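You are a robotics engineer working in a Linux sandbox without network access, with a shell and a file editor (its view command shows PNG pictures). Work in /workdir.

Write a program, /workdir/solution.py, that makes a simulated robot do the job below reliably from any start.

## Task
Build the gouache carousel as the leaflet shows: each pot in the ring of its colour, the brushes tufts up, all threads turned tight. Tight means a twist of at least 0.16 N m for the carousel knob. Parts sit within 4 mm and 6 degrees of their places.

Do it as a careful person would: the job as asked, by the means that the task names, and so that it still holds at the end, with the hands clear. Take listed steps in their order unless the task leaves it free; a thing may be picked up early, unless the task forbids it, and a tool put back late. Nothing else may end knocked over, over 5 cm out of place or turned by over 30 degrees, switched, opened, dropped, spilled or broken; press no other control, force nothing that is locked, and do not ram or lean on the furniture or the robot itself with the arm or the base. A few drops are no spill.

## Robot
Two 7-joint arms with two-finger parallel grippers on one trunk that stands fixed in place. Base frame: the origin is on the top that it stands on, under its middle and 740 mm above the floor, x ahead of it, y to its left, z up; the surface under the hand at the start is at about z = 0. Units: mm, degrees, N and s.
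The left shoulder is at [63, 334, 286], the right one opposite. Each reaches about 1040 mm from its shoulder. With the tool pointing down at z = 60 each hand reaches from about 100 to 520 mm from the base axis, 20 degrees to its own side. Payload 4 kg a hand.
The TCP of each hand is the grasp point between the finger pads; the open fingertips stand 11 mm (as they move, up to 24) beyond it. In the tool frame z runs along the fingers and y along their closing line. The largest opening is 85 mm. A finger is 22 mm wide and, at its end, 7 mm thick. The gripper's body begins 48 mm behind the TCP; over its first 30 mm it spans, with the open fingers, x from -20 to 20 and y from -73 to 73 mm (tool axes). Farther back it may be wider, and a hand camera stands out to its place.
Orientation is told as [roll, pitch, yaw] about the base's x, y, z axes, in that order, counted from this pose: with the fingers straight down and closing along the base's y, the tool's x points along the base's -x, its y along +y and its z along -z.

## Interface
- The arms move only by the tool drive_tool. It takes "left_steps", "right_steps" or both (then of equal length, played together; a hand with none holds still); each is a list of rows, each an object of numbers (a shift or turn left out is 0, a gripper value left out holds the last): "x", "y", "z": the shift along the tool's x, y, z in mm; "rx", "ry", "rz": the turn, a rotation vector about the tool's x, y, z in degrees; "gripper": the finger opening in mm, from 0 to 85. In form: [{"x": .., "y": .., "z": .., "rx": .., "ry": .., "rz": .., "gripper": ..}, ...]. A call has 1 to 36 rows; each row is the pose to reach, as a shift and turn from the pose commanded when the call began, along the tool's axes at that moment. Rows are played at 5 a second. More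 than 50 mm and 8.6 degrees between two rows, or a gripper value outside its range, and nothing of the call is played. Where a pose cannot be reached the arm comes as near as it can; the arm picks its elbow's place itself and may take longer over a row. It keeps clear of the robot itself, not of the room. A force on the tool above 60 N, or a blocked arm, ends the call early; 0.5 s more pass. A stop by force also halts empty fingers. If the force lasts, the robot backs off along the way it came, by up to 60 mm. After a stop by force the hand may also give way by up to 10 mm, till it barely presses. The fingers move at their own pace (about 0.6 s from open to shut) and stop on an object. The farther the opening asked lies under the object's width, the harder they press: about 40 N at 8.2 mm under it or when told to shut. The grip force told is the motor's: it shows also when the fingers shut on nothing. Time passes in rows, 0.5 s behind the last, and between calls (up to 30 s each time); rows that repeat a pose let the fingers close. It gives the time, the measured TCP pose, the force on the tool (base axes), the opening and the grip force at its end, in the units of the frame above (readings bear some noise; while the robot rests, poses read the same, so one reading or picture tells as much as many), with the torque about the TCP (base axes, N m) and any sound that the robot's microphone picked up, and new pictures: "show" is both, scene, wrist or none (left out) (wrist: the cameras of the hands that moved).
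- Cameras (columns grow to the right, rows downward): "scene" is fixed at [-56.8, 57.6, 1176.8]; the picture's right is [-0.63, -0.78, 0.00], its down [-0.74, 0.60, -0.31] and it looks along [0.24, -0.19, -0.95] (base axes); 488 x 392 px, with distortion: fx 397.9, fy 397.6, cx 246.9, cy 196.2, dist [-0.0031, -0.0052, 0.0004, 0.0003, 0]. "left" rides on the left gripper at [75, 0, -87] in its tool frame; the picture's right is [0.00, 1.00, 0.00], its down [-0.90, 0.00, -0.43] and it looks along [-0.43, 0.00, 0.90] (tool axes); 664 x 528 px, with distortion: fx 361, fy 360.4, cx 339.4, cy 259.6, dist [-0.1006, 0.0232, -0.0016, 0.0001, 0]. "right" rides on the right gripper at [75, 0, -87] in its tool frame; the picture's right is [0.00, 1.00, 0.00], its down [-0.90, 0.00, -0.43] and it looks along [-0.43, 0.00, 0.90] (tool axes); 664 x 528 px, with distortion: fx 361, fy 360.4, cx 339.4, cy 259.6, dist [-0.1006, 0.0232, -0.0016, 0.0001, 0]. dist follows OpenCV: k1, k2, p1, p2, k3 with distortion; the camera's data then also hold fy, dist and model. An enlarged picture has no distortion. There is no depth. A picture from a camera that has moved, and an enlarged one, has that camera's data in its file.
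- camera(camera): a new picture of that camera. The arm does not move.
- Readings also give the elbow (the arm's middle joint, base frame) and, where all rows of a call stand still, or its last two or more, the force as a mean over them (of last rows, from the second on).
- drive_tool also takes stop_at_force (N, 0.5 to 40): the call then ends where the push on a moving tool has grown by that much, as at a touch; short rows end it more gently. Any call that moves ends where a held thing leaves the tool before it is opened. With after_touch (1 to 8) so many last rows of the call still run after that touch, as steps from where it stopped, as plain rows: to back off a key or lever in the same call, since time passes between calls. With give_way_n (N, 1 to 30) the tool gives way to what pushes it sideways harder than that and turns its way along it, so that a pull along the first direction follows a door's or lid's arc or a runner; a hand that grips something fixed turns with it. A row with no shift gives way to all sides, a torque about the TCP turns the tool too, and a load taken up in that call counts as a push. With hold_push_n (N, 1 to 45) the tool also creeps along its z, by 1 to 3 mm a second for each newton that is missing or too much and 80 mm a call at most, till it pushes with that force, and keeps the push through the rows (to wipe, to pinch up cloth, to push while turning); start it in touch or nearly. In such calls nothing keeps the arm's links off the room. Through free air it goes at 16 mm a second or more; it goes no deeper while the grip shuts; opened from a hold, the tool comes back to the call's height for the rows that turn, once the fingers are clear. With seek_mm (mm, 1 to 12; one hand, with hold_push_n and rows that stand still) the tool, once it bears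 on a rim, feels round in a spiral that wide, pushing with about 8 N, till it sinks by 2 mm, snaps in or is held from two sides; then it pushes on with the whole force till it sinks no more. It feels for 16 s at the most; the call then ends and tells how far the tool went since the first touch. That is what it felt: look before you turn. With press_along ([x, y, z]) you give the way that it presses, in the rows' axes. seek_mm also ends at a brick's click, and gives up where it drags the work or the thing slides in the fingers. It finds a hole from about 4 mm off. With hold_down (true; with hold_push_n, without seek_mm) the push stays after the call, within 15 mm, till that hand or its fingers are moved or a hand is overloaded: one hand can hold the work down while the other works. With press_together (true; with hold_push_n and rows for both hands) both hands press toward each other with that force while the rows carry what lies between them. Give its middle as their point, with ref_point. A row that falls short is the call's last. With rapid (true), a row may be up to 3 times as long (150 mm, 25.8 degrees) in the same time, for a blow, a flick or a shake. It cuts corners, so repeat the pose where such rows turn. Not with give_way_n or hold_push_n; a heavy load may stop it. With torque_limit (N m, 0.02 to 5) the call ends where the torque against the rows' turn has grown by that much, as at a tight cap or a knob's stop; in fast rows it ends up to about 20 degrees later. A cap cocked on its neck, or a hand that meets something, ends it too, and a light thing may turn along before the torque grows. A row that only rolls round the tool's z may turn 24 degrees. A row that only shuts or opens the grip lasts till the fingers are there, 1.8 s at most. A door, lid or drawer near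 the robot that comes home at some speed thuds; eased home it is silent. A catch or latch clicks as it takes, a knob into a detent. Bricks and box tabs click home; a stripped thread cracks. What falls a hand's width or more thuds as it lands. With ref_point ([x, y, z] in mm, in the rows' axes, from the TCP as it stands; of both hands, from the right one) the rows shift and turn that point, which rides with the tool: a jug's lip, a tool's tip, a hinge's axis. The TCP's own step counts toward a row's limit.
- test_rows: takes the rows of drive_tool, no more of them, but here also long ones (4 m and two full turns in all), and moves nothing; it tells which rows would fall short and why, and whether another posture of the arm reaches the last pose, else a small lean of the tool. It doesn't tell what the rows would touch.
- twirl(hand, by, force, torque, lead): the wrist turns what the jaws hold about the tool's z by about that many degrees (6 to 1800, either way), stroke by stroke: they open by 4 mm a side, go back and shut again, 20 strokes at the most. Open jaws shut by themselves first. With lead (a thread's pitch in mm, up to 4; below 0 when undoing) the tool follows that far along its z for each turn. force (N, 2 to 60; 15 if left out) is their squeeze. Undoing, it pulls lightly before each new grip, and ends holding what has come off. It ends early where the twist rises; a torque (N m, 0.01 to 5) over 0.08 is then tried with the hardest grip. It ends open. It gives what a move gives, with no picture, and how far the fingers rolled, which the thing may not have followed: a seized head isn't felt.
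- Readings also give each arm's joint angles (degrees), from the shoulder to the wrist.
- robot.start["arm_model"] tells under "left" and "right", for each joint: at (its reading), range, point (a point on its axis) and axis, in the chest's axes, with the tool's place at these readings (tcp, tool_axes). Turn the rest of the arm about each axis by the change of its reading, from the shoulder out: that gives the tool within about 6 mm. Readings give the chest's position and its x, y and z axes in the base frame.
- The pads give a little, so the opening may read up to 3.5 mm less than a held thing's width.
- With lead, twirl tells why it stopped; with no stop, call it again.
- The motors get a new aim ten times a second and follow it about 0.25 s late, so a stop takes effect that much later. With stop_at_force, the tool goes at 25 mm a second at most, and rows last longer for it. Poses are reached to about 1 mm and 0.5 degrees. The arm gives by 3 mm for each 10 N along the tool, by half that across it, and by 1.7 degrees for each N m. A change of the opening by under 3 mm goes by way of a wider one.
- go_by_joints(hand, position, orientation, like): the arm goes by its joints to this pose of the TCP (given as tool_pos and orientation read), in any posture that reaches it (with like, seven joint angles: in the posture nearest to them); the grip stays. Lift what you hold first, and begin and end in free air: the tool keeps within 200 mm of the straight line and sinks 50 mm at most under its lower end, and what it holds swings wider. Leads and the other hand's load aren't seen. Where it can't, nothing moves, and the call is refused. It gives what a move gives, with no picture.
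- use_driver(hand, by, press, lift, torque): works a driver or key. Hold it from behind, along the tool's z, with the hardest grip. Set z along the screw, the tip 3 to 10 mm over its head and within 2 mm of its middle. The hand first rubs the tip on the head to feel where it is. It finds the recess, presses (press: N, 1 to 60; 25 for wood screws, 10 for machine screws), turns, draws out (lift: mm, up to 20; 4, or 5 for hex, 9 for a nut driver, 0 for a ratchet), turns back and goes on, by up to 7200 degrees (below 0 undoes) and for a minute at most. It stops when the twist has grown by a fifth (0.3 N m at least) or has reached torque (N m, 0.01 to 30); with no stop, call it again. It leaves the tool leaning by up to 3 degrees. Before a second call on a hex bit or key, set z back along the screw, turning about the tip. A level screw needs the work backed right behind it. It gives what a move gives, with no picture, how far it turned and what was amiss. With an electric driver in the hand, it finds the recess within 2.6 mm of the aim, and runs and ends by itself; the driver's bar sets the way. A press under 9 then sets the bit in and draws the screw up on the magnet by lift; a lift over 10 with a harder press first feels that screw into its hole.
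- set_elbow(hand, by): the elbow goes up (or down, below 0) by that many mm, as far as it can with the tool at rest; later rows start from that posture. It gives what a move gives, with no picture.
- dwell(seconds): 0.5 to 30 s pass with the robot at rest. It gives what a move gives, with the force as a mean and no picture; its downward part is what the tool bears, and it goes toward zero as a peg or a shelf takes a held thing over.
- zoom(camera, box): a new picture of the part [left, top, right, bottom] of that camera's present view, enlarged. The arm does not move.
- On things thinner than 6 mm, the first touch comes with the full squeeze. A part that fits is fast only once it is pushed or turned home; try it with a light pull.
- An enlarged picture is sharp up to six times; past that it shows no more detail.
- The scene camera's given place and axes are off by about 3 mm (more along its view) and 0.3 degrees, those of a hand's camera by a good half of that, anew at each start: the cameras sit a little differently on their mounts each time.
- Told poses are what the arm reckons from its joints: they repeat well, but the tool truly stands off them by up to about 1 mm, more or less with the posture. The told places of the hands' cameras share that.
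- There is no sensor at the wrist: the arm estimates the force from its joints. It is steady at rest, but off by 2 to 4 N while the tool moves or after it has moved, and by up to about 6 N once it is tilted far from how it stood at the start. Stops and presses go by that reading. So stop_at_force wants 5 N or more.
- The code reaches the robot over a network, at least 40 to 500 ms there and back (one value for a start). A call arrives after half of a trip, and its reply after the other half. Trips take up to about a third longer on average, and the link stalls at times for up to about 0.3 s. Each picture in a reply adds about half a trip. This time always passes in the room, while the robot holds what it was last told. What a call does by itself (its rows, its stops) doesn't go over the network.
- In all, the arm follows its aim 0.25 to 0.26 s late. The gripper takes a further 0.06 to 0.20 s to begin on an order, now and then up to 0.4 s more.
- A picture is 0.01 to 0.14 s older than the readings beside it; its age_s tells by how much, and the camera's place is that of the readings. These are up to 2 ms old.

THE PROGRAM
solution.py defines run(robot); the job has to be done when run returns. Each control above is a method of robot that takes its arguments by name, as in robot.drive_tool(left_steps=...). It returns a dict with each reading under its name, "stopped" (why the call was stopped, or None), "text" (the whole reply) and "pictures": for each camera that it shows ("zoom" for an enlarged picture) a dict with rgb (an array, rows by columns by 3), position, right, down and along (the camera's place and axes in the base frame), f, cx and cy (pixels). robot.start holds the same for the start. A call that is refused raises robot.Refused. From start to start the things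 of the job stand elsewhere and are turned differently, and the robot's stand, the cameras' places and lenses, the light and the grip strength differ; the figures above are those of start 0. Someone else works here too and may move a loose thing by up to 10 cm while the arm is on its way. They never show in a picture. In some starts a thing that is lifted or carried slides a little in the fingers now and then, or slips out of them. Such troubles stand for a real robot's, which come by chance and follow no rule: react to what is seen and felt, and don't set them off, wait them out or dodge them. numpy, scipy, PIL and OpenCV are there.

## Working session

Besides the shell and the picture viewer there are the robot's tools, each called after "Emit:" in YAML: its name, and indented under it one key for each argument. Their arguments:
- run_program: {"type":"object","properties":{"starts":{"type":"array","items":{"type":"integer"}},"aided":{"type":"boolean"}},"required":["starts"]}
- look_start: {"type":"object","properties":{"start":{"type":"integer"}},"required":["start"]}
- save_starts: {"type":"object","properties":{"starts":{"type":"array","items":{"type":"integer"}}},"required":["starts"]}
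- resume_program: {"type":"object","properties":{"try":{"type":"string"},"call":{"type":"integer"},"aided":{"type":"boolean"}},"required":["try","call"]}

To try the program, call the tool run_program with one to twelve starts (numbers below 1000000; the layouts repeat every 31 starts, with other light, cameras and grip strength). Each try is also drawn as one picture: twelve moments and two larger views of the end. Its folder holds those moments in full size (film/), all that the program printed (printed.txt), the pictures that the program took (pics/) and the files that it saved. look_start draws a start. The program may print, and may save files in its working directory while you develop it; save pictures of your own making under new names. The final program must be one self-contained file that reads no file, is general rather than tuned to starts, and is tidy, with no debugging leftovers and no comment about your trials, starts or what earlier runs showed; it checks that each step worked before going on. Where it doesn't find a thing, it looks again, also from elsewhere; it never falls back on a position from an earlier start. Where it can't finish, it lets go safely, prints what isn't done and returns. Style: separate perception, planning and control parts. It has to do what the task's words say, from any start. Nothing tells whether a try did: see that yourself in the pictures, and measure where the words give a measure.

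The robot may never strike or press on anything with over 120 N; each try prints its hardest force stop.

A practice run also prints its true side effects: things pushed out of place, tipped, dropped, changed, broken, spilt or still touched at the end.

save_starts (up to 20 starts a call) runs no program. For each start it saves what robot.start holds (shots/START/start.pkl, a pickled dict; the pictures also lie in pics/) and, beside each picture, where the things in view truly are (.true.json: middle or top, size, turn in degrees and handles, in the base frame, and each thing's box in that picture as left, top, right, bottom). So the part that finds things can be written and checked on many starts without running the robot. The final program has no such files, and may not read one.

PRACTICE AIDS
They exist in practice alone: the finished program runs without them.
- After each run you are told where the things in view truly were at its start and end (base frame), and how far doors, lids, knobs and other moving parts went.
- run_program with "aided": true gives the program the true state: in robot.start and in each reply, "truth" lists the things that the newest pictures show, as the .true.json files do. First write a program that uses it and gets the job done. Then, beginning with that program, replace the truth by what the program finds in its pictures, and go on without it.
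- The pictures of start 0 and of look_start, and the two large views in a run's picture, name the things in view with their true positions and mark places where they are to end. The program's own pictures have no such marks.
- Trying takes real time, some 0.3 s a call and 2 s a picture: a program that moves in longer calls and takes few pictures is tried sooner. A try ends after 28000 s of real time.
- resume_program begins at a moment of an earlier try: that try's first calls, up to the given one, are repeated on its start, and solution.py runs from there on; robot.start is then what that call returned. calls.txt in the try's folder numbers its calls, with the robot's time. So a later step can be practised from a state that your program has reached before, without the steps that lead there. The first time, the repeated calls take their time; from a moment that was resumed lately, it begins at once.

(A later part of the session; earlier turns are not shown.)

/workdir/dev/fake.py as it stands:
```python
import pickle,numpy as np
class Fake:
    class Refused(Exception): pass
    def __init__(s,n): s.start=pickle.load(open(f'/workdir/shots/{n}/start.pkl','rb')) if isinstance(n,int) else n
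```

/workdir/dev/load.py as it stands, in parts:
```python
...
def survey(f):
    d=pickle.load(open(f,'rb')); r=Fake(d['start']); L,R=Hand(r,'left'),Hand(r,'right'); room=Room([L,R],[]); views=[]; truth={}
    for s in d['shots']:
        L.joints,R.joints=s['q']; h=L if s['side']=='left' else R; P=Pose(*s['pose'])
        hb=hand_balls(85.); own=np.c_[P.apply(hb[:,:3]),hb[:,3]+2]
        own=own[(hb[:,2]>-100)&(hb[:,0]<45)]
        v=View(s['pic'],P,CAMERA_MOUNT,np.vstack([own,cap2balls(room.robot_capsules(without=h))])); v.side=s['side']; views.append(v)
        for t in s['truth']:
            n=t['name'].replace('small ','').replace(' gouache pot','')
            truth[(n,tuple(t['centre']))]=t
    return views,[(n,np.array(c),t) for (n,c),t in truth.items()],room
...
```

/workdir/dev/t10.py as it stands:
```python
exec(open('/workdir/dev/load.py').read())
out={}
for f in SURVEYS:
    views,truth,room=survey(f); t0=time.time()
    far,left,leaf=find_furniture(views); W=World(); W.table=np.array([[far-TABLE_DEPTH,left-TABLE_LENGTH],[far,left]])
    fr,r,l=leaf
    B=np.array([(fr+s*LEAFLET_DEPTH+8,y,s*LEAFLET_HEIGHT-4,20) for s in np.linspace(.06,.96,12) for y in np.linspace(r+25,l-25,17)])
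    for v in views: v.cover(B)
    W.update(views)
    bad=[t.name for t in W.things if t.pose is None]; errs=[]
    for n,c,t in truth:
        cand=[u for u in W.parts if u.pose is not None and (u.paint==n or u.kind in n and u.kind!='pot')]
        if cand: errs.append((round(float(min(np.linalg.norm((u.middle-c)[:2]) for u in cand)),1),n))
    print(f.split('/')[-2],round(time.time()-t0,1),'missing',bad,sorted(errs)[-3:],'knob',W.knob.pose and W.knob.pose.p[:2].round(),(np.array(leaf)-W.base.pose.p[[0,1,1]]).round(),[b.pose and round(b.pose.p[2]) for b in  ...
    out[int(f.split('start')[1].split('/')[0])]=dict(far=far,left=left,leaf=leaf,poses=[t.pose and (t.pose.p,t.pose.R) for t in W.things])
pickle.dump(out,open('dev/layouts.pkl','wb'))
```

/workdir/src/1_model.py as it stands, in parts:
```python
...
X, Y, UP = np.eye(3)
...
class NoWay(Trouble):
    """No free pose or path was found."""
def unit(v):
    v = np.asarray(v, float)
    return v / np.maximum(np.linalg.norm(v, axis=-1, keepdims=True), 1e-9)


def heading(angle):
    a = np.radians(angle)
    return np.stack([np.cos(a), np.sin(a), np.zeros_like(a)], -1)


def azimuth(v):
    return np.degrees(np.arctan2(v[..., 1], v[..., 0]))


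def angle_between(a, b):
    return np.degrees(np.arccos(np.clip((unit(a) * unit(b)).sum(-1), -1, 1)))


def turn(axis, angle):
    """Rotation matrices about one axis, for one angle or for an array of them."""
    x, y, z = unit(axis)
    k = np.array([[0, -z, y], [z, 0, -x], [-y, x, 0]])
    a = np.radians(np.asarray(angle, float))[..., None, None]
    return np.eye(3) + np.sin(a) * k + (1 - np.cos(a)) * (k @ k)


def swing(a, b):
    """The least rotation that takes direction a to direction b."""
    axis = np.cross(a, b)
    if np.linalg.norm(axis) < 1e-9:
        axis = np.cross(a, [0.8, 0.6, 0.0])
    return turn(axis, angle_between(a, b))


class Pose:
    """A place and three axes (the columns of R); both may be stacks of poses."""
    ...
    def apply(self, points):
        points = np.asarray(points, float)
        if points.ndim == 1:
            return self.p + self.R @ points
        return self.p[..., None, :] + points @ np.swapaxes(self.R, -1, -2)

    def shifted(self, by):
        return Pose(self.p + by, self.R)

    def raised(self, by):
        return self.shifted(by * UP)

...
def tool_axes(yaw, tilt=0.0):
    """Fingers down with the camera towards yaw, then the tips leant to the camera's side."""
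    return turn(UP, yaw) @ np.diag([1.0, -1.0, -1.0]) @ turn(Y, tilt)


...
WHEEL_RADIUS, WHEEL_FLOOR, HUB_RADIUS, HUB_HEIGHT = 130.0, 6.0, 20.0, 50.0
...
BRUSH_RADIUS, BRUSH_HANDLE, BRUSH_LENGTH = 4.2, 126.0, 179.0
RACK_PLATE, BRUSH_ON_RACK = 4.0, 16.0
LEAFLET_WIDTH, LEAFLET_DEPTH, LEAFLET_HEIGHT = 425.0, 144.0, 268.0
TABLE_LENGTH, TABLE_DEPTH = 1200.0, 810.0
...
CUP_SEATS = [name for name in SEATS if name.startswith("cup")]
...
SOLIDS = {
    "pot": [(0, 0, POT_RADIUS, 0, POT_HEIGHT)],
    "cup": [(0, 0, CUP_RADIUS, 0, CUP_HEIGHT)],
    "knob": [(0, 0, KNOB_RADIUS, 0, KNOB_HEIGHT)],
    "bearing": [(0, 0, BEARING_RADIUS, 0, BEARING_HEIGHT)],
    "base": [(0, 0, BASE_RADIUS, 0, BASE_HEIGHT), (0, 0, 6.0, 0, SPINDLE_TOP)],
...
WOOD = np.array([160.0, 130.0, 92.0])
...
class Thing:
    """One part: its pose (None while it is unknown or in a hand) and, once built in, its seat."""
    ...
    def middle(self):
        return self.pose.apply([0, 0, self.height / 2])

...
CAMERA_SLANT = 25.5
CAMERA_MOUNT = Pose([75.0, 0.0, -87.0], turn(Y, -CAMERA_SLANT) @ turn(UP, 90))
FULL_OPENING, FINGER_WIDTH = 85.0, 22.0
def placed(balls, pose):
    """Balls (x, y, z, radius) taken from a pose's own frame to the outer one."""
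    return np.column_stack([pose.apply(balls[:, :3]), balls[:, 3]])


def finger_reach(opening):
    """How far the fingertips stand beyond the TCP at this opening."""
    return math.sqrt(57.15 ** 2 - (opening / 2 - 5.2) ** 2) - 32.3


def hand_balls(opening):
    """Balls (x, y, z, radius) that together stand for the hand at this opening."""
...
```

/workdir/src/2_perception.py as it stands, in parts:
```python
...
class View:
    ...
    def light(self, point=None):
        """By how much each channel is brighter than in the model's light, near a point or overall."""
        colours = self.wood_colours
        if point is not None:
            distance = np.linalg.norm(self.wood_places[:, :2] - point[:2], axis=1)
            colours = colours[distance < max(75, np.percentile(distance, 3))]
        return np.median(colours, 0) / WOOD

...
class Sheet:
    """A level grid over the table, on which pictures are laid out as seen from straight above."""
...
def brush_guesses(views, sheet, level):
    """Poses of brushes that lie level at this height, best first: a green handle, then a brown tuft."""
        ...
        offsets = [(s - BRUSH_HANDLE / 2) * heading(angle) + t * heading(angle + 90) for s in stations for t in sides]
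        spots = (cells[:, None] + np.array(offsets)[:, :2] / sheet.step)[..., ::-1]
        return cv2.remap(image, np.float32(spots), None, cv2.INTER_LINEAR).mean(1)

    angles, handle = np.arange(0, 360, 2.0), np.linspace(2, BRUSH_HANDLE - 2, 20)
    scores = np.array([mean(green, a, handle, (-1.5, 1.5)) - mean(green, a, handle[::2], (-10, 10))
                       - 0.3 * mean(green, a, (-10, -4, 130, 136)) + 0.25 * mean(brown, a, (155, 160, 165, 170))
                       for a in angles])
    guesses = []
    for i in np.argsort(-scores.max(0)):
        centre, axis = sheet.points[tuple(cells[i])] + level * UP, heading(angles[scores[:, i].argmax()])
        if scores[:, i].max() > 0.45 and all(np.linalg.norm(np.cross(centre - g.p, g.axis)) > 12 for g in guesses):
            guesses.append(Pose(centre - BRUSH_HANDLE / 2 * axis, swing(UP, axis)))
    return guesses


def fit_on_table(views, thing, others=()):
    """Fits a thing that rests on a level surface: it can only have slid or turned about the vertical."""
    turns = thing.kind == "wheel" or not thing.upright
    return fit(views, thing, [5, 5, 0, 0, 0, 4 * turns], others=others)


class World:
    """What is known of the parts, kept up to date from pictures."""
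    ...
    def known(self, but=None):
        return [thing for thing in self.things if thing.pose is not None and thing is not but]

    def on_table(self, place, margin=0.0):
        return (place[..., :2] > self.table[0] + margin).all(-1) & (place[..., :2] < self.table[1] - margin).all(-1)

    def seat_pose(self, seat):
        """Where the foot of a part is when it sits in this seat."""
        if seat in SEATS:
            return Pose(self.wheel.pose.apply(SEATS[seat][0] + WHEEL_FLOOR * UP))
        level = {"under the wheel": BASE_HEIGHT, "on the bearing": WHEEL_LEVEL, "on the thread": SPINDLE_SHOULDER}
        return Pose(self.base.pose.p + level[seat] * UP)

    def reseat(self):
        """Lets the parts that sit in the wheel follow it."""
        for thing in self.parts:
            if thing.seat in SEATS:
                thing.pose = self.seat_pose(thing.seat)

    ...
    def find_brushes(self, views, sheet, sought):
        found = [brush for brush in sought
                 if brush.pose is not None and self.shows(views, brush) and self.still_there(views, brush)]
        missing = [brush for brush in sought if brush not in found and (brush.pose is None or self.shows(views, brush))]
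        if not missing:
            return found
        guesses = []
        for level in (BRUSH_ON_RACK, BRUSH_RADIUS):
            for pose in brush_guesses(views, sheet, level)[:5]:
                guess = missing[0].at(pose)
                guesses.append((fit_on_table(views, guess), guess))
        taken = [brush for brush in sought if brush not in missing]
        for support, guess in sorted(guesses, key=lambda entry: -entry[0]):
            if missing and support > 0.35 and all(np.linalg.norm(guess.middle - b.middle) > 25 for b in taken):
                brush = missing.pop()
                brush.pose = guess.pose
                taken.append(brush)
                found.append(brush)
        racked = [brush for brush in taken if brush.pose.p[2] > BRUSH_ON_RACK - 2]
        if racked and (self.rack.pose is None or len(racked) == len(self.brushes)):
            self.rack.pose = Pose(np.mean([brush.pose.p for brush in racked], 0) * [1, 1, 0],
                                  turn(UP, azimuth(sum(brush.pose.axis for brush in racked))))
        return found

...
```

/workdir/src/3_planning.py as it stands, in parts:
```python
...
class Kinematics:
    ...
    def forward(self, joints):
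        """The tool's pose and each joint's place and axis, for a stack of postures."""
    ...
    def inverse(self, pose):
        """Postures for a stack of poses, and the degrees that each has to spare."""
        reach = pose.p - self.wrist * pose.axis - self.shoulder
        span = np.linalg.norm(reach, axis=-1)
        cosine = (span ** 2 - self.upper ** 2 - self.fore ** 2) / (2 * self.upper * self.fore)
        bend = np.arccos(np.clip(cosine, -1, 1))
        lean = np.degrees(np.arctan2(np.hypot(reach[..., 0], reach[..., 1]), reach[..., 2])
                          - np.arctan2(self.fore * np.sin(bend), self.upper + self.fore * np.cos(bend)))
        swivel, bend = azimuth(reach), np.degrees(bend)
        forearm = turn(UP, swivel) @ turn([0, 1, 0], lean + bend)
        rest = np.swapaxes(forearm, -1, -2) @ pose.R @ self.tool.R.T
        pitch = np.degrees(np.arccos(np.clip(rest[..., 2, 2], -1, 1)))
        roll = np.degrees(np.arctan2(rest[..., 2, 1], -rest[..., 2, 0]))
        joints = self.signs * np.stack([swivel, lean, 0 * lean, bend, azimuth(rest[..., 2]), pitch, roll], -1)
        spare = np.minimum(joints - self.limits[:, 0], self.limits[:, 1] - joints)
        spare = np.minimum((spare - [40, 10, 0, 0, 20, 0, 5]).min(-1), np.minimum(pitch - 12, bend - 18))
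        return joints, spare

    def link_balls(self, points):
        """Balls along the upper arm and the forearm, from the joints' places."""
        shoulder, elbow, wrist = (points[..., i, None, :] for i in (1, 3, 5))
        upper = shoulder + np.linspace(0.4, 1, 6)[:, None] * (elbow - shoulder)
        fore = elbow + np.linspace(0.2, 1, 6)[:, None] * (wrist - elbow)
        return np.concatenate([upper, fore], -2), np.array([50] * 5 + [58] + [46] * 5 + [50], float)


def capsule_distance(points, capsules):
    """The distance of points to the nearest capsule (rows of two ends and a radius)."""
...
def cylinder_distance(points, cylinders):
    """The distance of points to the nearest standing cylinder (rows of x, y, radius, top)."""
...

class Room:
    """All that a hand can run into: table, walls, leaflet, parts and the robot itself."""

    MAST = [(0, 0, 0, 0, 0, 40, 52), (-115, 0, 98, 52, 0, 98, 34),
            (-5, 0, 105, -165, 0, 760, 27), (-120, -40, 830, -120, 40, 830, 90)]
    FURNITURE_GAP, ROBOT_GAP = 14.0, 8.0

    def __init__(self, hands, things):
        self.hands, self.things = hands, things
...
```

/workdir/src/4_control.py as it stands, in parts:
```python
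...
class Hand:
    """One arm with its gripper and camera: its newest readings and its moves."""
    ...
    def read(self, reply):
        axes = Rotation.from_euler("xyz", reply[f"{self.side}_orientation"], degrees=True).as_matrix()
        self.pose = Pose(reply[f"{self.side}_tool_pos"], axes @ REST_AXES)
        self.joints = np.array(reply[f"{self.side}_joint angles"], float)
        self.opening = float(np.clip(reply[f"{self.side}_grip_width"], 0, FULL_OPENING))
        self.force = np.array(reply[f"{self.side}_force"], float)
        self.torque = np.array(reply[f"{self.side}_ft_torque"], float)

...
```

```bash
cd /workdir && python3 - <<'E'
s=open('src/2_perception.py').read()
s=s.replace('''        guesses = []
        for level in (BRUSH_ON_RACK, BRUSH_RADIUS):
            for pose in brush_guesses(views, sheet, level)[:5]:
                guess = missing[0].at(pose)
                guesses.append((fit_on_table(views, guess), guess))
        taken = [brush for brush in sought if brush not in missing]
        for support, guess in sorted(guesses, key=lambda entry: -entry[0]):
            if missing and support > 0.35 and all(np.linalg.norm(guess.middle - b.middle) > 25 for b in taken):
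                brush = missing.pop()
                brush.pose = guess.pose
                taken.append(brush)
                found.append(brush)
''','''        taken = [brush for brush in sought if brush not in missing]
        for level in (BRUSH_ON_RACK, BRUSH_RADIUS):
            for pose in brush_guesses(views, sheet, level)[:6] if missing else ():
                guess = Thing("brush", pose=pose)
                if (missing and over_rack(views, pose) == (level == BRUSH_ON_RACK) and fit_on_table(views, guess) > 0.3
                        and all(np.linalg.norm(guess.middle - brush.middle) > 25 for brush in taken)):
                    brush = missing.pop()
                    brush.pose = guess.pose
                    taken.append(brush)
                    found.append(brush)
''')
s=s.replace('''def fit_on_table(''','''def over_rack(views, pose):
    """Whether the white plate of the rack, rather than wood, lies under a brush."""
    for side in (-1, 1):
        strip = [pose.p * [1, 1, 0] + s * pose.axis + side * t * np.cross(UP, pose.axis) + RACK_PLATE * UP
                 for s in range(45, 110, 8) for t in (12, 16)]
        colours = np.vstack([view.colours(np.array(strip)) / view.light() / WOOD for view in views])
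        if len(colours) > 10 and np.median(colours[:, 2] / (colours[:, 0] + 0.01)) > 1.28:
            return True
    return False


def fit_on_table(''')
open('src/2_perception.py','w').write(s)

s=open('src/3_planning.py').read()
a=s.index('class Room:')
s=s[:a].replace("turn([0, 1, 0], lean + bend)","turn(Y, lean + bend)")+'''def capsule_balls(capsules):
    """Balls (x, y, z, radius) strung along capsules."""
    return np.array([(*at, c[6]) for c in np.asarray(capsules, float)
                     for at in np.linspace(c[:3], c[3:6], 2 + int(2 * np.linalg.norm(c[3:6] - c[:3]) / c[6]))])


class Room:
    """All that a hand can run into: table, walls, leaflet, parts and the robot itself."""

    MAST = [(0, 0, 0, 0, 0, 40, 52), (-115, 0, 98, 52, 0, 98, 34),
            (-5, 0, 105, -165, 0, 760, 27), (-120, -40, 830, -120, 40, 830, 90)]
    FURNITURE_GAP, ROBOT_GAP, ARM_GAP = 12.0, 6.0, 12.0

    def __init__(self, hands, world):
        self.hands, self.world = hands, world
        # Until the walls and the leaflet have been seen, they are taken to be close.
        self.far_wall = max(680.0, max(hand.pose.p[0] for hand in hands) + 120)
        self.left_wall = max(470.0, max(hand.pose.p[1] for hand in hands) + 120)
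        self.leaflet = None
        self.fixed = list(self.MAST)
        for x, y, z in (hand.arm.shoulder for hand in hands):
            self.fixed += [(x, y, 0, x, y, 140, 48), (x, y, 210, x, y, z, 58)]

    def arm_capsules(self, hand, joints=None):
        """The moving links of an arm, with its gripper."""
        tool, points, _ = hand.arm.forward(hand.joints if joints is None else joints)
        spread = hand.opening / 2 + 7
        parts = [([0, 0, -300], [0, 0, -120], 42), ([0, -45, -65], [0, 45, -65], 32),
                 ([-42, 0, -100], [80, 0, -100], 24), ([60, -28, -150], [60, 28, -150], 22)]
        parts += [([0, side * spread, -35], [0, side * spread, 12], 14) for side in (-1, 1)]
        if hand.load is not None:
            thing, hold = hand.load
            parts.append((hold.p, hold.apply(thing.height * UP), thing.radius))
        return [(*points[1], *points[3], 54), (*points[3], *points[5], 48)] + [
            (*tool.apply(a), *tool.apply(b), radius) for a, b, radius in parts]

    def leaflet_balls(self):
        if self.leaflet is None:
            return np.zeros((0, 4))
        front, right, left = self.leaflet
        return np.array([(front + share * LEAFLET_DEPTH + 8, y, share * LEAFLET_HEIGHT - 4, 20)
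                         for share in np.linspace(0.06, 0.96, 12) for y in np.linspace(right + 25, left - 25, 17)])

    def blockers(self, hand):
        """Balls for all that can hide the table from a hand's camera, apart from the parts."""
        own = hand_balls(hand.opening)
        own = own[(own[:, 2] > -100) & (own[:, 0] < 45)] + [0, 0, 0, 1.5]
        capsules = self.fixed + self.arm_capsules(hand.partner) + self.arm_capsules(hand)[:1]
        return np.vstack([placed(own, hand.pose), capsule_balls(capsules), self.leaflet_balls()])

    def leaflet_distance(self, points):
        if self.leaflet is None:
            return np.full(points.shape[:-1], np.inf)
        front, right, left = self.leaflet
        face = unit([-LEAFLET_HEIGHT, 0, LEAFLET_DEPTH])
        return np.maximum.reduce([(points - front * X) @ face, points[..., 2] - LEAFLET_HEIGHT,
                                  right - points[..., 1], points[..., 1] - left])

    def furniture_distance(self, points):
        return np.minimum.reduce([self.far_wall - points[..., 0], self.left_wall - points[..., 1],
                                  self.leaflet_distance(points)])

    def part_solids(self, skip=()):
        """The parts as standing cylinders and, where they lie, as capsules."""
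        cylinders, capsules = [], []
        for thing in self.world.known():
            if thing in skip:
                continue
            for x, y, radius, low, high in SOLIDS[thing.kind]:
                foot, top = thing.pose.apply([[x, y, low], [x, y, high]])
                if abs(thing.pose.axis[2]) > 0.99:
                    cylinders.append((top[0], top[1], radius, max(top[2], foot[2])))
                else:
                    inset = min(0.5 * radius, (high - low) / 2) * thing.pose.axis
                    capsules.append((*(foot + inset), *(top - inset), 1.1 * radius))
        return np.reshape(cylinders, (-1, 4)), np.reshape(capsules, (-1, 7))

    def part_distance(self, points, skip=()):
        cylinders, capsules = self.part_solids(skip)
        out = np.full(points.shape[:-1], 200.0)
        low = points[..., 2] < max(cylinders[:, 3].max(initial=0), capsules[:, [2, 5]].max(initial=0)) + 110
        out[low] = np.minimum(cylinder_distance(points[low], cylinders), capsule_distance(points[low], capsules))
        return out

    def body(self, hand, joints, opening, load):
        """Centres and radii of the balls of an arm and its load, for a stack of postures."""
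        tool, points, _ = hand.arm.forward(joints)
        balls = hand_balls(opening)
        if load is not None:
            balls = np.vstack([placed(load[0].balls(), load[1]), balls])
        links, link_radii = hand.arm.link_balls(points)
        return np.concatenate([tool.apply(balls[:, :3]), links], -2), np.concatenate([balls[:, 3], link_radii])

    def clearance(self, hand, joints, opening, load=None, skip=(), alone=False, reaching=False):
        """The least gap round the arm for a stack of postures; load is (thing, pose in the hand).

        Alone, the other arm is left out. Reaching, the fingers may come down to the table."""
        centres, radii = self.body(hand, joints, opening, load)
        gaps = [self.furniture_distance(centres) - self.FURNITURE_GAP, self.part_distance(centres, skip),
                capsule_distance(centres, self.fixed) - self.ROBOT_GAP,
                centres[..., 2] + (np.where(radii < 5, 20, -3) if reaching else 0)]
        if not alone:
            gaps.append(capsule_distance(centres, self.arm_capsules(hand.partner)) - self.ARM_GAP)
        return (np.minimum.reduce(gaps) - radii).min(-1)

    def in_sight(self, hand, eyes, targets):
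        """Whether neither the robot nor the leaflet stands between each eye and its target."""
        share = np.linspace(0.05, 0.95, 19)[:, None]
        points = eyes[..., None, :] + share * (targets - eyes)[..., None, :]
        gap = np.minimum(self.leaflet_distance(points), capsule_distance(points, self.fixed))
        return (gap - 24 * share[:, 0]).min(-1) > 0


class Paths:
    """Chooses postures, paths and viewpoints in a room."""

    TRAVEL_GAP = 12.0

    def __init__(self, room):
        self.room = room
        self.random = np.random.default_rng(0)

    def rate(self, hand, stages, opening, **how):
        """For stacks of poses that the tool passes in turn: the last postures and the least gaps.

        The gap is minus infinity where a joint would come too near its limit."""
        joints, spare = (np.array(a) for a in zip(*(hand.arm.inverse(poses) for poses in stages)))
        steady = np.abs(np.diff(joints, axis=0)).max((0, 2), initial=0) < 45
        usable = np.flatnonzero((spare.min(0) > 3) & steady)
        gap = np.full(joints.shape[1], -np.inf)
        gap[usable] = np.inf
        for stage in joints:
            usable = usable[gap[usable] > 0]
            for chunk in np.array_split(usable, len(usable) // 60 + 1) if len(usable) else ():
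                gap[chunk] = np.minimum(gap[chunk], self.room.clearance(hand, stage[chunk], opening, **how))
        return joints[-1], gap

    def route(self, hand, goal, alone=False):
        """Postures that lead the arm to the goal posture by free straight joint moves."""
        def gaps(postures):
            return self.room.clearance(hand, np.asarray(postures), hand.opening, hand.load, alone=alone)

        start = hand.joints
        start_gap, goal_gap = gaps([start, goal])
        if goal_gap < 0:
            raise NoWay("the goal is not free")

        def free(a, b):
            postures = np.linspace(a, b, 3 + int(np.abs(b - a).max() / 2.0))
            need = np.full(len(postures), self.TRAVEL_GAP)
            for end, gap in ((start, start_gap), (goal, goal_gap)):
                need = np.minimum(need, gap - 1 + 0.5 * np.maximum(np.abs(postures - end).max(1) - 4, 0))
            return all((gaps(postures[part]) >= need[part]).all() for part in (np.s_[::5], np.s_[:]))

        def lifted(posture, rise):
            joints, spare = hand.arm.inverse(hand.arm.forward(posture)[0].raised(rise))
            return joints if spare > 1 and np.abs(joints - posture).max() < 70 else posture

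        def routes():
            yield [goal]
            for rise in (25, 50, 90, 150, 230):
                first, last = lifted(start, rise), lifted(goal, rise)
                yield [lifted((start + goal) / 2, rise), goal]
                yield [first, goal]
                yield [last, goal]
                yield [first, last, goal]
            for attempt in range(400):
                rise = self.random.choice([40, 90, 160])
                spread = np.array([25, 15, 0, 20, 25, 25, 50]) * (0.4 + attempt / 300)
                via = start + self.random.uniform(0.2, 0.8) * (goal - start) + self.random.normal(0, 1, 7) * spread
                via, spare = hand.arm.inverse(hand.arm.forward(via)[0])
                if spare > 3 and gaps([via])[0] > self.TRAVEL_GAP:
                    yield [via, goal]
                    yield [lifted(start, rise), via, lifted(goal, rise), goal]

        for route in routes():
            legs = [(a, b) for a, b in zip([start] + route, route) if b is goal or np.abs(b - a).max() > 0.5]
            if all(free(a, b) for a, b in legs):
                return [posture for a, b in legs for posture in self.hops(hand, a, b)]
        raise NoWay("no free path")

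    def hops(self, hand, a, b):
        """Splits a joint move until the tool stays near the chord of each piece."""
        places = hand.arm.forward(np.linspace(a, b, 15))[0].p
        stray = capsule_distance(places, [(*places[0], *places[-1], 0)]).max()
        sink = min(places[0, 2], places[-1, 2]) - places[:, 2].min()
        if stray < 130 and sink < 30 and np.abs(b - a).max() < 170:
            return [b]
        return self.hops(hand, a, (a + b) / 2) + self.hops(hand, (a + b) / 2, b)

    def rests(self, hand, postures, margin):
        """Postures, nearest first, in which this arm keeps clear of the other one's given postures.

        The list is None if it is clear of them where it stands."""
        other = hand.partner
        swept = np.vstack([np.linspace(a, b, 2 + int(np.abs(b - a).max() / 8)) for a, b in zip(postures, postures[1:])])
        centres, radii = self.room.body(other, swept, other.opening, other.load)

        def clear(joints):
            return (capsule_distance(centres, self.room.arm_capsules(hand, joints)) - radii).min() > margin

        if clear(hand.joints):
            return None
        bearing, reach, level = (a.ravel() for a in np.meshgrid(np.arange(-75, 76, 15.0), [270, 380], [330, 450, 560]))
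        poses = Pose(hand.arm.shoulder * [1, 1, 0] + reach[:, None] * heading(bearing) + level[:, None] * UP,
                     tool_axes(bearing, 10.0))
        joints, gap = self.rate(hand, [poses], hand.opening, load=hand.load)
        joints = joints[gap > 25]
        joints = joints[np.argsort(np.abs(joints - hand.joints)[:, :6].sum(1))]
        return list(itertools.islice(filter(clear, joints), 4))

    def viewpoints(self, hand, target, distance, slants=(0, 12, 25, 38), shun=(), alone=True):
        """Tool poses from which the hand's camera sees the target, as (cost, hand, pose), best first.

        The slant is that of the line of sight, which should not come from near the eyes to be shunned."""
        yaw, slant, far = (a.ravel() for a in np.meshgrid(
            np.arange(0, 360, 20.0), sorted({s * sign for s in slants for sign in (-1, 1)}), [1.0, 1.25, 0.85]))
        aim = CAMERA_SLANT - 11.0
        axes = tool_axes(yaw, aim + slant)
        sight = axes @ turn(Y, -aim)[:, 2]
        eyes = target - (far * distance)[:, None] * sight
        poses = Pose(eyes - axes @ CAMERA_MOUNT.p, axes)
        joints, gap = self.rate(hand, [poses], hand.opening, load=hand.load, alone=alone)
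        cost = np.abs(slant) + 60 * np.abs(far - 1) + 0.3 * np.abs(joints - hand.joints).max(1)
        for eye in shun:
            cost += 4 * np.maximum(30 - angle_between(eye - target, -sight), 0)
        good = np.flatnonzero((gap > self.TRAVEL_GAP + 6) & self.room.in_sight(hand, eyes, target))
        return [(cost[i], hand, poses[i]) for i in good[np.argsort(cost[good])]]


# A way to hold a part. The lean is the tool's tilt when the part is upright; the pads
# take it by its axis at the station, which lies off their middle and back from their tips.
Grip = namedtuple("Grip", "cost lean station off back")
# One pick and place: the tool's poses at both ends, the part's pose at the goal, the openings.
Transfer = namedtuple("Transfer", "cost hand thing pick opening place release goal seat")


class Transfers:
    """Chooses the hand, the grip and the turn of the wrist that bring a part to a goal."""

    STATIONS = {"pot": [34.0], "cup": [32.0], "knob": [28.0], "bearing": [9.0], "wheel": [44.0], "brush": [88.0, 70.0]}
    BITES = [(0, 0, 12), (3, 0, 7.5), (8, 0, 5), (12, 5, 5), (12, -5, 5), (20, 8, 2.5), (20, -8, 2.5)]
    LOOK_RISE, NEAR_RISE = 105.0, 36.0

    def __init__(self, room, paths):
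        self.room, self.paths, self.world = room, paths, room.world

    @staticmethod
    def width(thing):
        return 2 * (HUB_RADIUS if thing.kind == "wheel" else thing.radius)

    @staticmethod
    def hover_rise(thing, seat):
        """How high above its goal a part is held for the last look."""
        if seat is None:
            return 60.0
        return {"bearing": 100.0, "wheel": 85.0, "knob": 55.0, "brush": 62.0}.get(thing.kind, 70.0)

    def hold(self, thing, grip):
        """The part's pose in the hand."""
        axes = tool_axes(0.0, grip.lean).T
        at = np.array([grip.off, 0, finger_reach(self.width(thing)) - grip.back])
        return Pose(at - grip.station * axes[:, 2], axes)

    def grips(self, thing, leans):
        """The grips in which the part keeps clear of the hand's body, cheapest first."""
        body = hand_balls(self.width(thing))
        body = body[body[:, 3] > 5]
        bites = [(0, 0, 18)] if thing.kind == "wheel" else self.BITES
        out = []
        for lean, (rank, station), (cost, off, back) in itertools.product(
                leans, enumerate(self.STATIONS[thing.kind]), bites):
            ideal = -45 if thing.kind == "brush" else 0
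            grip = Grip(cost + 0.6 * abs(lean - ideal) + 6 * rank, lean, station, off, back)
            balls = placed(thing.balls(), self.hold(thing, grip))
            if (np.linalg.norm(balls[:, None, :3] - body[:, :3], axis=2) - balls[:, 3:] - body[:, 3]).min() > 3:
                out.append(grip)
        return sorted(out)

    @staticmethod
    def frames(pose):
        """The frames of a round part at this pose whose y, the fingers' closing line, is level."""
        slant = angle_between(pose.axis, UP)
        if slant < 12 or slant > 168:
            axes = turn(UP, np.arange(0, 360, 10.0)) @ turn(Y, 180 * round(slant / 180))
        else:
            axes = turn(UP, azimuth(pose.axis)) @ turn(Y, slant) @ turn(UP, [0, 180])
        return Pose(np.tile(pose.p, (len(axes), 1)), axes)

    def reaches(self, hand, thing, pose, hold, rises, picking):
        """The tool's poses for the part at this pose, with the cost and opening of each that is free."""
        tools = self.frames(pose) @ hold.inverse()
        width = self.width(thing)
        corners = tools.apply([[x, 0, finger_reach(width)] for x in (-FINGER_WIDTH / 2, FINGER_WIDTH / 2)])
        racked = thing.kind == "brush" and pose.p[2] > BRUSH_ON_RACK - 2
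        tools = tools[(corners[..., 2].min(1) > 1.2 + RACK_PLATE * racked) & (tools.axis[:, 2] < 0.05)]
        costs, openings = np.full(len(tools.p), np.inf), np.zeros(len(tools.p))
        stages = [tools.raised(rise) for rise in rises]
        if thing.kind == "brush" and not picking and pose.axis[2] > 0.9:
            stages.insert(1, tools.shifted(-45 * tools.axis))
        for margin, extra in ((13, 0), (8, 8)) if picking else ((7, 0),):
            if not len(costs) or costs.min() < 25:
                break
            joints, gap = self.paths.rate(hand, stages, width + margin, skip=(thing,), alone=True, reaching=True)
            cost = (extra + 4 * np.maximum(7 - gap, 0) + 0.5 * np.maximum(18 - gap, 0)
                    + 0.05 * np.abs(joints[:, 6]) + 0.03 * np.abs(joints - hand.joints).max(1))
            cost[gap < 1.2] = np.inf
            openings[cost < costs] = width + margin
            costs = np.minimum(costs, cost)
        free = np.isfinite(costs)
        return tools[free], costs[free], openings[free]

    def leans(self, thing, seat):
        if thing.kind == "wheel" or seat == "on the thread":
            return [0]
        if thing.kind == "brush":
            return [-65, -55, -45, -38, 60, 70, 80, 90]
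        if not thing.upright:
            return range(-150, 151, 15)
        return [0, 12, -12, 24, -24, 36, 48]

    def plan(self, thing, goal, seat, hands=None, turn_cost=None):
        """The cheapest single transfer to the goal pose, or None."""
        best = None
        hover = self.hover_rise(thing, seat)
        for grip in self.grips(thing, self.leans(thing, seat)):
            if best is not None and grip.cost + 8 > best.cost:
                break
            hold = self.hold(thing, grip)
            for hand in hands or self.room.hands:
                picks, pick_costs, openings = self.reaches(
                    hand, thing, thing.pose, hold, (0, self.NEAR_RISE, 70, self.LOOK_RISE), True)
                if not len(pick_costs):
                    continue
                places, place_costs, releases = self.reaches(hand, thing, goal, hold, (0, hover / 2, hover), False)
                if not len(place_costs):
                    continue
                rolls = [hand.arm.inverse(tools)[0][:, 6] for tools in (picks, places)]
                costs = grip.cost + pick_costs[:, None] + place_costs + 0.04 * np.abs(rolls[0][:, None] - rolls[1])
                if turn_cost is not None:
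                    costs += turn_cost(azimuth(places.R[:, :, 1]) - azimuth(picks.R[:, :, 1])[:, None])
                i, j = np.unravel_index(costs.argmin(), costs.shape)
                if best is None or costs[i, j] < best.cost:
                    best = Transfer(costs[i, j], hand, thing, picks[i], openings[i], places[j], releases[j], goal, seat)
        return best

    def free_spots(self, thing, near):
        """Places on the table, out of everything's way and in easy reach, best first."""
        spots = Sheet((160, -650), (600, 700), 25.0).points.reshape(-1, 3).astype(float)
        size = thing.height / 2 + 10 if thing.kind == "brush" else thing.radius + 8
        gap = np.minimum.reduce([
            self.room.part_distance(spots + 3 * UP, (thing,)), self.room.furniture_distance(spots) - 50,
            capsule_distance(spots, self.room.fixed) - 40,
            np.linalg.norm(spots - self.world.base.pose.p, axis=1) - WHEEL_RADIUS - 10]) - size
        reach = np.min([np.abs(np.hypot(*(spots - hand.arm.shoulder)[:, :2].T) - 420) for hand in self.room.hands], 0)
        cost = np.linalg.norm((spots - near)[:, :2], axis=1) + 8 * np.maximum(35 - gap, 0) + 3 * np.maximum(reach - 100, 0)
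        chosen = []
        for i in np.argsort(cost):
            if gap[i] > 10 and self.world.on_table(spots[i], size + 50) and all(
                    np.linalg.norm(spots[i] - other) > 90 for other in chosen):
                chosen.append(spots[i])
        return chosen

    @staticmethod
    def resting_poses(thing, spot):
        """Poses in which the part can be put down with its middle over the spot."""
        poses = [] if thing.kind == "brush" else [Pose(spot)]
        if thing.kind == "brush" or (thing.pose is not None and thing.pose.axis[2] < -0.5):
            poses += [Pose(spot + thing.radius * UP - thing.height / 2 * axis, swing(UP, axis))
                      for axis in heading(np.arange(0, 360, 45.0))]
        return poses

    def plan_aside(self, thing, goal=None, seat=None):
        """A transfer to a free place on the table from which, if there is one, the goal can be reached."""
        start = thing.pose
        for spot in self.free_spots(thing, thing.middle)[:14]:
            for rest in self.resting_poses(thing, spot):
                first = self.plan(thing, rest, None)
                if first is None:
                    continue
                thing.pose = rest
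                try:
                    if goal is None or self.plan(thing, goal, seat) is not None:
                        return first
                finally:
                    thing.pose = start
        raise NoWay(f"there is no way to move the {thing.name}")
'''
open('src/3_planning.py','w').write(s)
E
cat >> dev/load.py <<'E'
def layout(n):
    d=pickle.load(open('/workdir/dev/layouts.pkl','rb'))[n]; r=Fake(n); L,R=Hand(r,'left'),Hand(r,'right'); L.partner,R.partner=R,L
    W=World(); room=Room([L,R],W); room.far_wall,room.left_wall,room.leaflet=d['far'],d['left'],d['leaf']; W.table=np.array([[d['far']-TABLE_DEPTH,d['left']-TABLE_LENGTH],[d['far'],d['left']]])
    for t,p in zip(W.things,d['poses']): t.pose=p and Pose(*p)
    for h in (L,R): h.joints=np.array([0,10,0,88,0,90,0.]); h.pose=h.arm.forward(h.joints)[0]
    P=Paths(room); return W,room,P,Transfers(room,P),L,R
E
sed -i 's/room=Room(\[L,R\],\[\])/L.partner,R.partner=R,L; room=Room([L,R],World())/; s/        hb=hand_balls(85.).*/        h.pose=P/; /own=own\[/d; s/np.vstack(\[own,cap2balls(room.robot_capsules(without=h))\])/room.blockers(h)/' dev/load.py
python3 dev/t10.py | cut -c1-200
cat > dev/t12.py <<'E'
exec(open('/workdir/dev/load.py').read())
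# feasibility of brushes by tube azimuth
for n in (1,3,4,7,10,12,15,18,21,26,29):
    W,room,P,T,L,R=layout(n); t0=time.time()
    W.wheel.pose=Pose(W.base.pose.p+22*UP); W.knob.pose=W.seat_pose('on the thread'); W.bearing.pose=None
    for p in W.pots: p.seat=p.paint
    for c,s in zip(W.cups,CUP_SEATS): c.seat=s
    print(n,'base',W.base.pose.p[:2].round(),[b.middle[:2].round() for b in W.brushes],round(azimuth(W.brushes[0].pose.axis)))
    for b in W.brushes:
        row=[]
        for az in range(0,360,90):
            W.wheel.pose=Pose(W.base.pose.p+22*UP,turn(UP,az-90)); W.reseat()
            m=T.plan(b,W.seat_pose('tube 1'),'tube 1')
            row.append('-' if m is None else f"{m.hand.side[0]}{m.cost:.0f} t{angle_between(m.pick.axis,-UP):.0f}/{angle_between(m.place.axis,-UP):.0f}@{azimuth(m.place.axis):.0f}")
        print('    ',row)
    print('   time',round(time.time()-t0,1))
E
python3 dev/t12.py
```

```text
009_start1 13.3 missing [] [(1.4, 'violet'), (1.7, 'orange'), (2.1, 'bearing ring')] knob [ 191. -336.] [ 205. -348.  107.] [16, 16, 16]
010_start3 9.2 missing [] [(2.8, 'gold'), (2.9, 'white'), (3.0, 'rinsing cup')] knob [ 380. -487.] [ 201. -354.  101.] [16, 16, 16]
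010_start4 10.5 missing [] [(2.5, 'turquoise'), (2.8, 'umber'), (4.1, 'white')] knob [ 66. 101.] [ 200. -347.  108.] [16, 16, 16]
010_start7 9.5 missing [] [(2.6, 'umber'), (2.7, 'black'), (3.6, 'gold')] knob [ 429. -366.] [ 181. -345.  110.] [16, 16, 16]
010_start10 10.2 missing [] [(2.9, 'violet'), (2.9, 'white'), (4.6, 'gouache brush')] knob [ 423. -188.] [ 194. -330.  125.] [16, 16, 16]
010_start12 13.3 missing [] [(2.3, 'violet'), (3.0, 'paint wheel'), (3.6, 'bearing ring')] knob [ 411. -338.] [ 196. -344.  111.] [16, 16, 16]
010_start15 12.8 missing ['turquoise pot'] [(3.9, 'rinsing cup'), (3.9, 'rinsing cup'), (4.8, 'white')] knob [ 557. -327.] [ 202. -350.  105.] [16, 16, 16]
010_start18 10.3 missing [] [(1.9, 'umber'), (2.0, 'paint wheel'), (2.3, 'lemon')] knob [ 309. -261.] [ 195. -351.  104.] [16, 16, 16]
010_start21 8.4 missing [] [(1.9, 'bearing ring'), (2.0, 'white'), (3.3, 'paint wheel')] knob [ 280. -293.] [ 201. -348.  107.] [16, 16, 16]
010_start26 8.4 missing [] [(2.7, 'violet'), (3.4, 'bearing ring'), (5.1, 'paint wheel')] knob [286.  72.] [ 204. -350.  105.] [16, 16, 16]
010_start29 10.8 missing [] [(1.2, 'lemon'), (1.2, 'white'), (2.3, 'paint wheel')] knob [112. -95.] [ 200. -347.  108.] [16, 16, 16]
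1 base [ 335. -115.] [array([143.,  85.]), array([180.,  77.]), array([218.,  71.])] 80
     ['r95 t30/60@130', 'r96 t30/60@-60', 'r97 t30/60@-60', 'r96 t30/60@130']
     ['r97 t30/60@130', 'r97 t30/60@-60', 'r98 t30/60@-60', 'r98 t30/60@130']
     ['r97 t30/60@130', 'r97 t30/60@-60', 'r98 t30/60@-60', 'r98 t30/60@130']
   time 10.4
3 base [ 284. -163.] [array([107., 152.]), array([145., 158.]), array([ 70., 144.])] 102
     ['r127 t10/80@-80', 'r113 t10/80@-70', '-', 'r122 t0/90@70']
     ['r109 t10/80@-80', 'r107 t10/80@-70', '-', 'r122 t0/90@70']
     ['r119 t10/80@-80', 'r111 t10/80@-70', '-', 'r120 t0/90@70']
   time 9.3
4 base [335. 184.] [array([266., 506.]), array([190., 511.]), array([228., 510.])] 85
     ['l45 t25/65@100', 'l46 t25/65@-80', 'l45 t25/65@-90', 'l46 t25/65@90']
     ['l97 t30/60@100', 'l98 t30/60@-120', 'l98 t30/60@70', 'l97 t30/60@70']
     ['l97 t30/60@100', 'l99 t30/60@-120', 'l98 t30/60@70', 'l97 t30/60@70']
   time 8.2
7 base [334.  83.] [array([183., 389.]), array([221., 387.]), array([260., 386.])] 89
     ['-', '-', '-', '-']
     ['l97 t30/60@-130', 'l98 t30/60@-140', 'l97 t30/60@50', 'l96 t30/60@60']
     ['l96 t30/60@-130', 'l97 t30/60@-140', 'l96 t30/60@50', 'l95 t30/60@60']
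   time 3.2
10 base [336. -13.] [array([184., 310.]), array([221., 323.]), array([257., 337.])] 108
     ['-', '-', '-', '-']
     ['-', 'r115 t10/80@-20', 'r113 t10/80@-40', 'r113 t0/90@90']
     ['-', 'r120 t0/90@-20', 'r117 t0/90@-40', 'r114 t0/90@90']
   time 5.5
12 base [334. -14.] [array([189., 331.]), array([226., 334.]), array([264., 336.])] 94
     ['-', 'r167 t0/90@-30', 'r168 t0/90@-40', 'r164 t0/90@80']
     ['-', 'r117 t0/90@-30', 'r116 t0/90@-40', 'r113 t0/90@90']
     ['-', 'r117 t0/90@-30', 'r116 t0/90@-40', 'r113 t0/90@90']
   time 3.9
15 base [338.  87.] [array([172., 364.]), array([210., 356.]), array([247., 351.])] 78
     ['-', '-', '-', '-']
     ['l96 t30/60@-130', 'l97 t30/60@-140', 'l98 t30/60@50', 'l97 t30/60@60']
     ['l96 t30/60@-130', 'l97 t30/60@-140', 'l96 t30/60@50', 'l95 t30/60@60']
   time 2.6
18 base [335.  83.] [array([177., 270.]), array([214., 269.]), array([252., 267.])] 87
     ['r115 t10/80@110', 'r138 t10/80@-10', '-', 'r121 t0/90@90']
     ['r105 t10/80@110', 'r108 t10/80@-10', 'r127 t10/80@130', 'r111 t10/80@-20']
     ['r105 t10/80@110', 'r108 t10/80@-10', 'r127 t10/80@130', 'r111 t10/80@-20']
   time 5.1
21 base [334.  35.] [array([213., 310.]), array([253., 318.]), array([288., 324.])] 101
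     ['-', 'r112 t10/80@-20', '-', 'r110 t0/90@90']
     ['-', 'r117 t0/90@-20', '-', 'r113 t0/90@90']
     ['-', 'r126 t0/90@-20', '-', 'r121 t0/90@90']
   time 3.9
26 base [336. 187.] [array([158., 475.]), array([194., 473.]), array([232., 471.])] 85
     ['l102 t30/60@100', 'l103 t30/60@-120', 'l103 t30/60@70', 'l102 t30/60@70']
     ['l98 t30/60@100', 'l99 t30/60@-120', 'l98 t30/60@70', 'l98 t30/60@70']
     ['l96 t30/60@100', 'l98 t30/60@-120', 'l97 t30/60@70', 'l96 t30/60@70']
   time 5.1
29 base [335. 185.] [array([146., 469.]), array([181., 456.]), array([219., 442.])] 69
     ['l98 t30/60@-120', 'l99 t30/60@-120', 'l99 t30/60@70', 'l98 t30/60@70']
     ['l96 t30/60@100', 'l97 t30/60@-120', 'l97 t30/60@70', 'l96 t30/60@70']
     ['l95 t30/60@100', 'l96 t30/60@-120', 'l96 t30/60@70', 'l95 t30/60@70']
   time 3.6
```

```bash
cd /workdir && wc -l src/*.py && python3 - <<'E'
s=open('src/3_planning.py').read()
s=s.replace('''            ideal = -45 if thing.kind == "brush" else 0
            grip = Grip(cost + 0.6 * abs(lean - ideal) + 6 * rank, lean, station, off, back)
''','''            ideal = 60 if thing.kind == "brush" else 0
            grip = Grip(cost + 0.6 * abs(abs(lean) - ideal) + 6 * rank, lean, station, off, back)
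''')
s=s.replace('''        """The frames of a round part at this pose whose y, the fingers' closing line, is level."""''',
'''        """The frames of a round part at this pose whose y, the fingers' closing line, is about level."""''')
s=s.replace('''turn(Y, slant) @ turn(UP, [0, 180])''','''turn(Y, slant) @ turn(UP, np.add.outer([0, 180], [0, -12, 12, -24, 24]).ravel())''')
a=s.index('    def reaches('); b=s.index('    def leans(')
s=s[:a]+'''    def reaches(self, hand, thing, pose, hold, rises, picking):
        """The tool's poses for the part at this pose, with the cost and opening of each that is free."""
        tools = self.frames(pose) @ hold.inverse()
        width = self.width(thing)
        floor = RACK_PLATE + 1.5 if thing.kind == "brush" and pose.p[2] > BRUSH_ON_RACK - 2 else 1.0
        costs, openings = np.full(len(tools.p), np.inf), np.zeros(len(tools.p))
        stages = [tools.raised(rise) for rise in rises]
        if thing.kind == "brush" and not picking and pose.axis[2] > 0.9:
            stages.insert(1, tools.shifted(-45 * tools.axis))
        for margin, extra in ((13, 0), (8, 8)) if picking else ((7, 0),):
            corners = tools.apply([(x * FINGER_WIDTH / 2, y * ((width + margin) / 2 + 7), finger_reach(width))
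                                   for x in (-1, 1) for y in (-1, 1)])
            tried = np.flatnonzero((corners[..., 2].min(1) > floor) & (tools.axis[:, 2] < 0.05))
            if not len(tried) or costs.min() < 25:
                continue
            joints, gap = self.paths.rate(hand, [stage[tried] for stage in stages], width + margin,
                                          skip=(thing,), alone=True, reaching=True)
            cost = (extra + 4 * np.maximum(7 - gap, 0) + 0.5 * np.maximum(18 - gap, 0) + 25 * np.abs(tools.R[tried, 2, 1])
                    + 0.05 * np.abs(joints[:, 6]) + 0.03 * np.abs(joints - hand.joints).max(1))
            better = (gap > 1.2) & (cost < costs[tried])
            costs[tried[better]], openings[tried[better]] = cost[better], width + margin
        free = np.isfinite(costs)
        return tools[free], costs[free], openings[free]

'''+s[b:]
s=s.replace('''        if thing.kind == "brush":
            return [-65, -55, -45, -38, 60, 70, 80, 90]
        if not thing.upright:
''','''        if thing.kind == "brush":
            return [-65, -55, -45, 52, 60, 70, 80, 90] + [-90, -110, 110, 130] * (seat is None)
        if not thing.upright:
''')
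open('src/3_planning.py','w').write(s)
E
sed -i 's/range(0,360,90)/(0,90,200)/; s/    for b in W.brushes:$/    for b in sorted(W.brushes,key=lambda b:b.middle[0])[:2]:/' dev/t12.py; python3 dev/t12.py | cut -c1-150
```

```text
  261 src/1_model.py
  537 src/2_perception.py
  469 src/3_planning.py
   63 src/4_control.py
 1330 total
1 base [ 335. -115.] [array([143.,  85.]), array([180.,  77.]), array([218.,  71.])] 80
     ['r32 t30/60@130', 'r33 t30/60@-60', 'r34 t30/60@-60']
     ['r34 t30/60@130', 'r34 t30/60@-60', 'r35 t30/60@-60']
   time 5.2
3 base [ 284. -163.] [array([107., 152.]), array([145., 158.]), array([ 70., 144.])] 102
     ['r52 t16/80@-80', 'r48 t10/80@-70', 'r53 t0/90@90']
     ['r59 t23/70@-100', 'r50 t10/80@-70', 'r55 t0/90@90']
   time 3.8
4 base [335. 184.] [array([266., 506.]), array([190., 511.]), array([228., 510.])] 85
     ['l34 t30/60@100', 'l35 t30/60@-120', 'l35 t30/60@70']
     ['l34 t30/60@100', 'l36 t30/60@-120', 'l35 t30/60@70']
   time 3.4
7 base [334.  83.] [array([183., 389.]), array([221., 387.]), array([260., 386.])] 89
     ['l42 t38/52@-130', 'l42 t38/52@-130', 'l42 t38/52@40']
     ['l34 t30/60@-130', 'l35 t30/60@-140', 'l34 t30/60@50']
   time 3.3
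10 base [336. -13.] [array([184., 310.]), array([221., 323.]), array([257., 337.])] 108
     ['l118 t24/90@-120', 'r67 t12/90@-20', 'r62 t12/90@-40']
     ['l65 t34/65@-90', 'r52 t10/80@-20', 'r50 t10/80@-40']
   time 3.1
12 base [334. -14.] [array([189., 331.]), array([226., 334.]), array([264., 336.])] 94
     ['l65 t34/65@-90', 'r64 t12/90@-30', 'r62 t12/90@-40']
     ['l51 t32/60@-130', 'l52 t28/65@-90', 'l50 t32/60@30']
   time 4.1
15 base [338.  87.] [array([172., 364.]), array([210., 356.]), array([247., 351.])] 78
     ['l41 t38/52@-120', 'l42 t38/52@-130', 'l42 t38/52@40']
     ['l33 t30/60@-130', 'l34 t30/60@-140', 'l34 t30/60@50']
   time 3.4
18 base [335.  83.] [array([177., 270.]), array([214., 269.]), array([252., 267.])] 87
     ['r51 t16/80@110', 'r56 t16/80@-10', 'r57 t16/80@130']
     ['r42 t10/80@110', 'r45 t10/80@-10', 'r52 t10/80@130']
   time 6.7
21 base [334.  35.] [array([213., 310.]), array([253., 318.]), array([288., 324.])] 101
     ['l57 t34/65@-90', 'r49 t10/80@-20', 'l57 t34/65@30']
     ['r52 t16/80@110', 'l52 t28/65@-90', 'l51 t32/60@40']
   time 6.3
26 base [336. 187.] [array([158., 475.]), array([194., 473.]), array([232., 471.])] 85
     ['l39 t30/60@100', 'l40 t30/60@-120', 'l40 t30/60@70']
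     ['l35 t30/60@100', 'l36 t30/60@-120', 'l35 t30/60@70']
   time 3.8
29 base [335. 185.] [array([146., 469.]), array([181., 456.]), array([219., 442.])] 69
     ['l35 t30/60@-120', 'l36 t30/60@-120', 'l36 t30/60@70']
     ['l33 t30/60@100', 'l34 t30/60@-120', 'l34 t30/60@70']
   time 3.0
```

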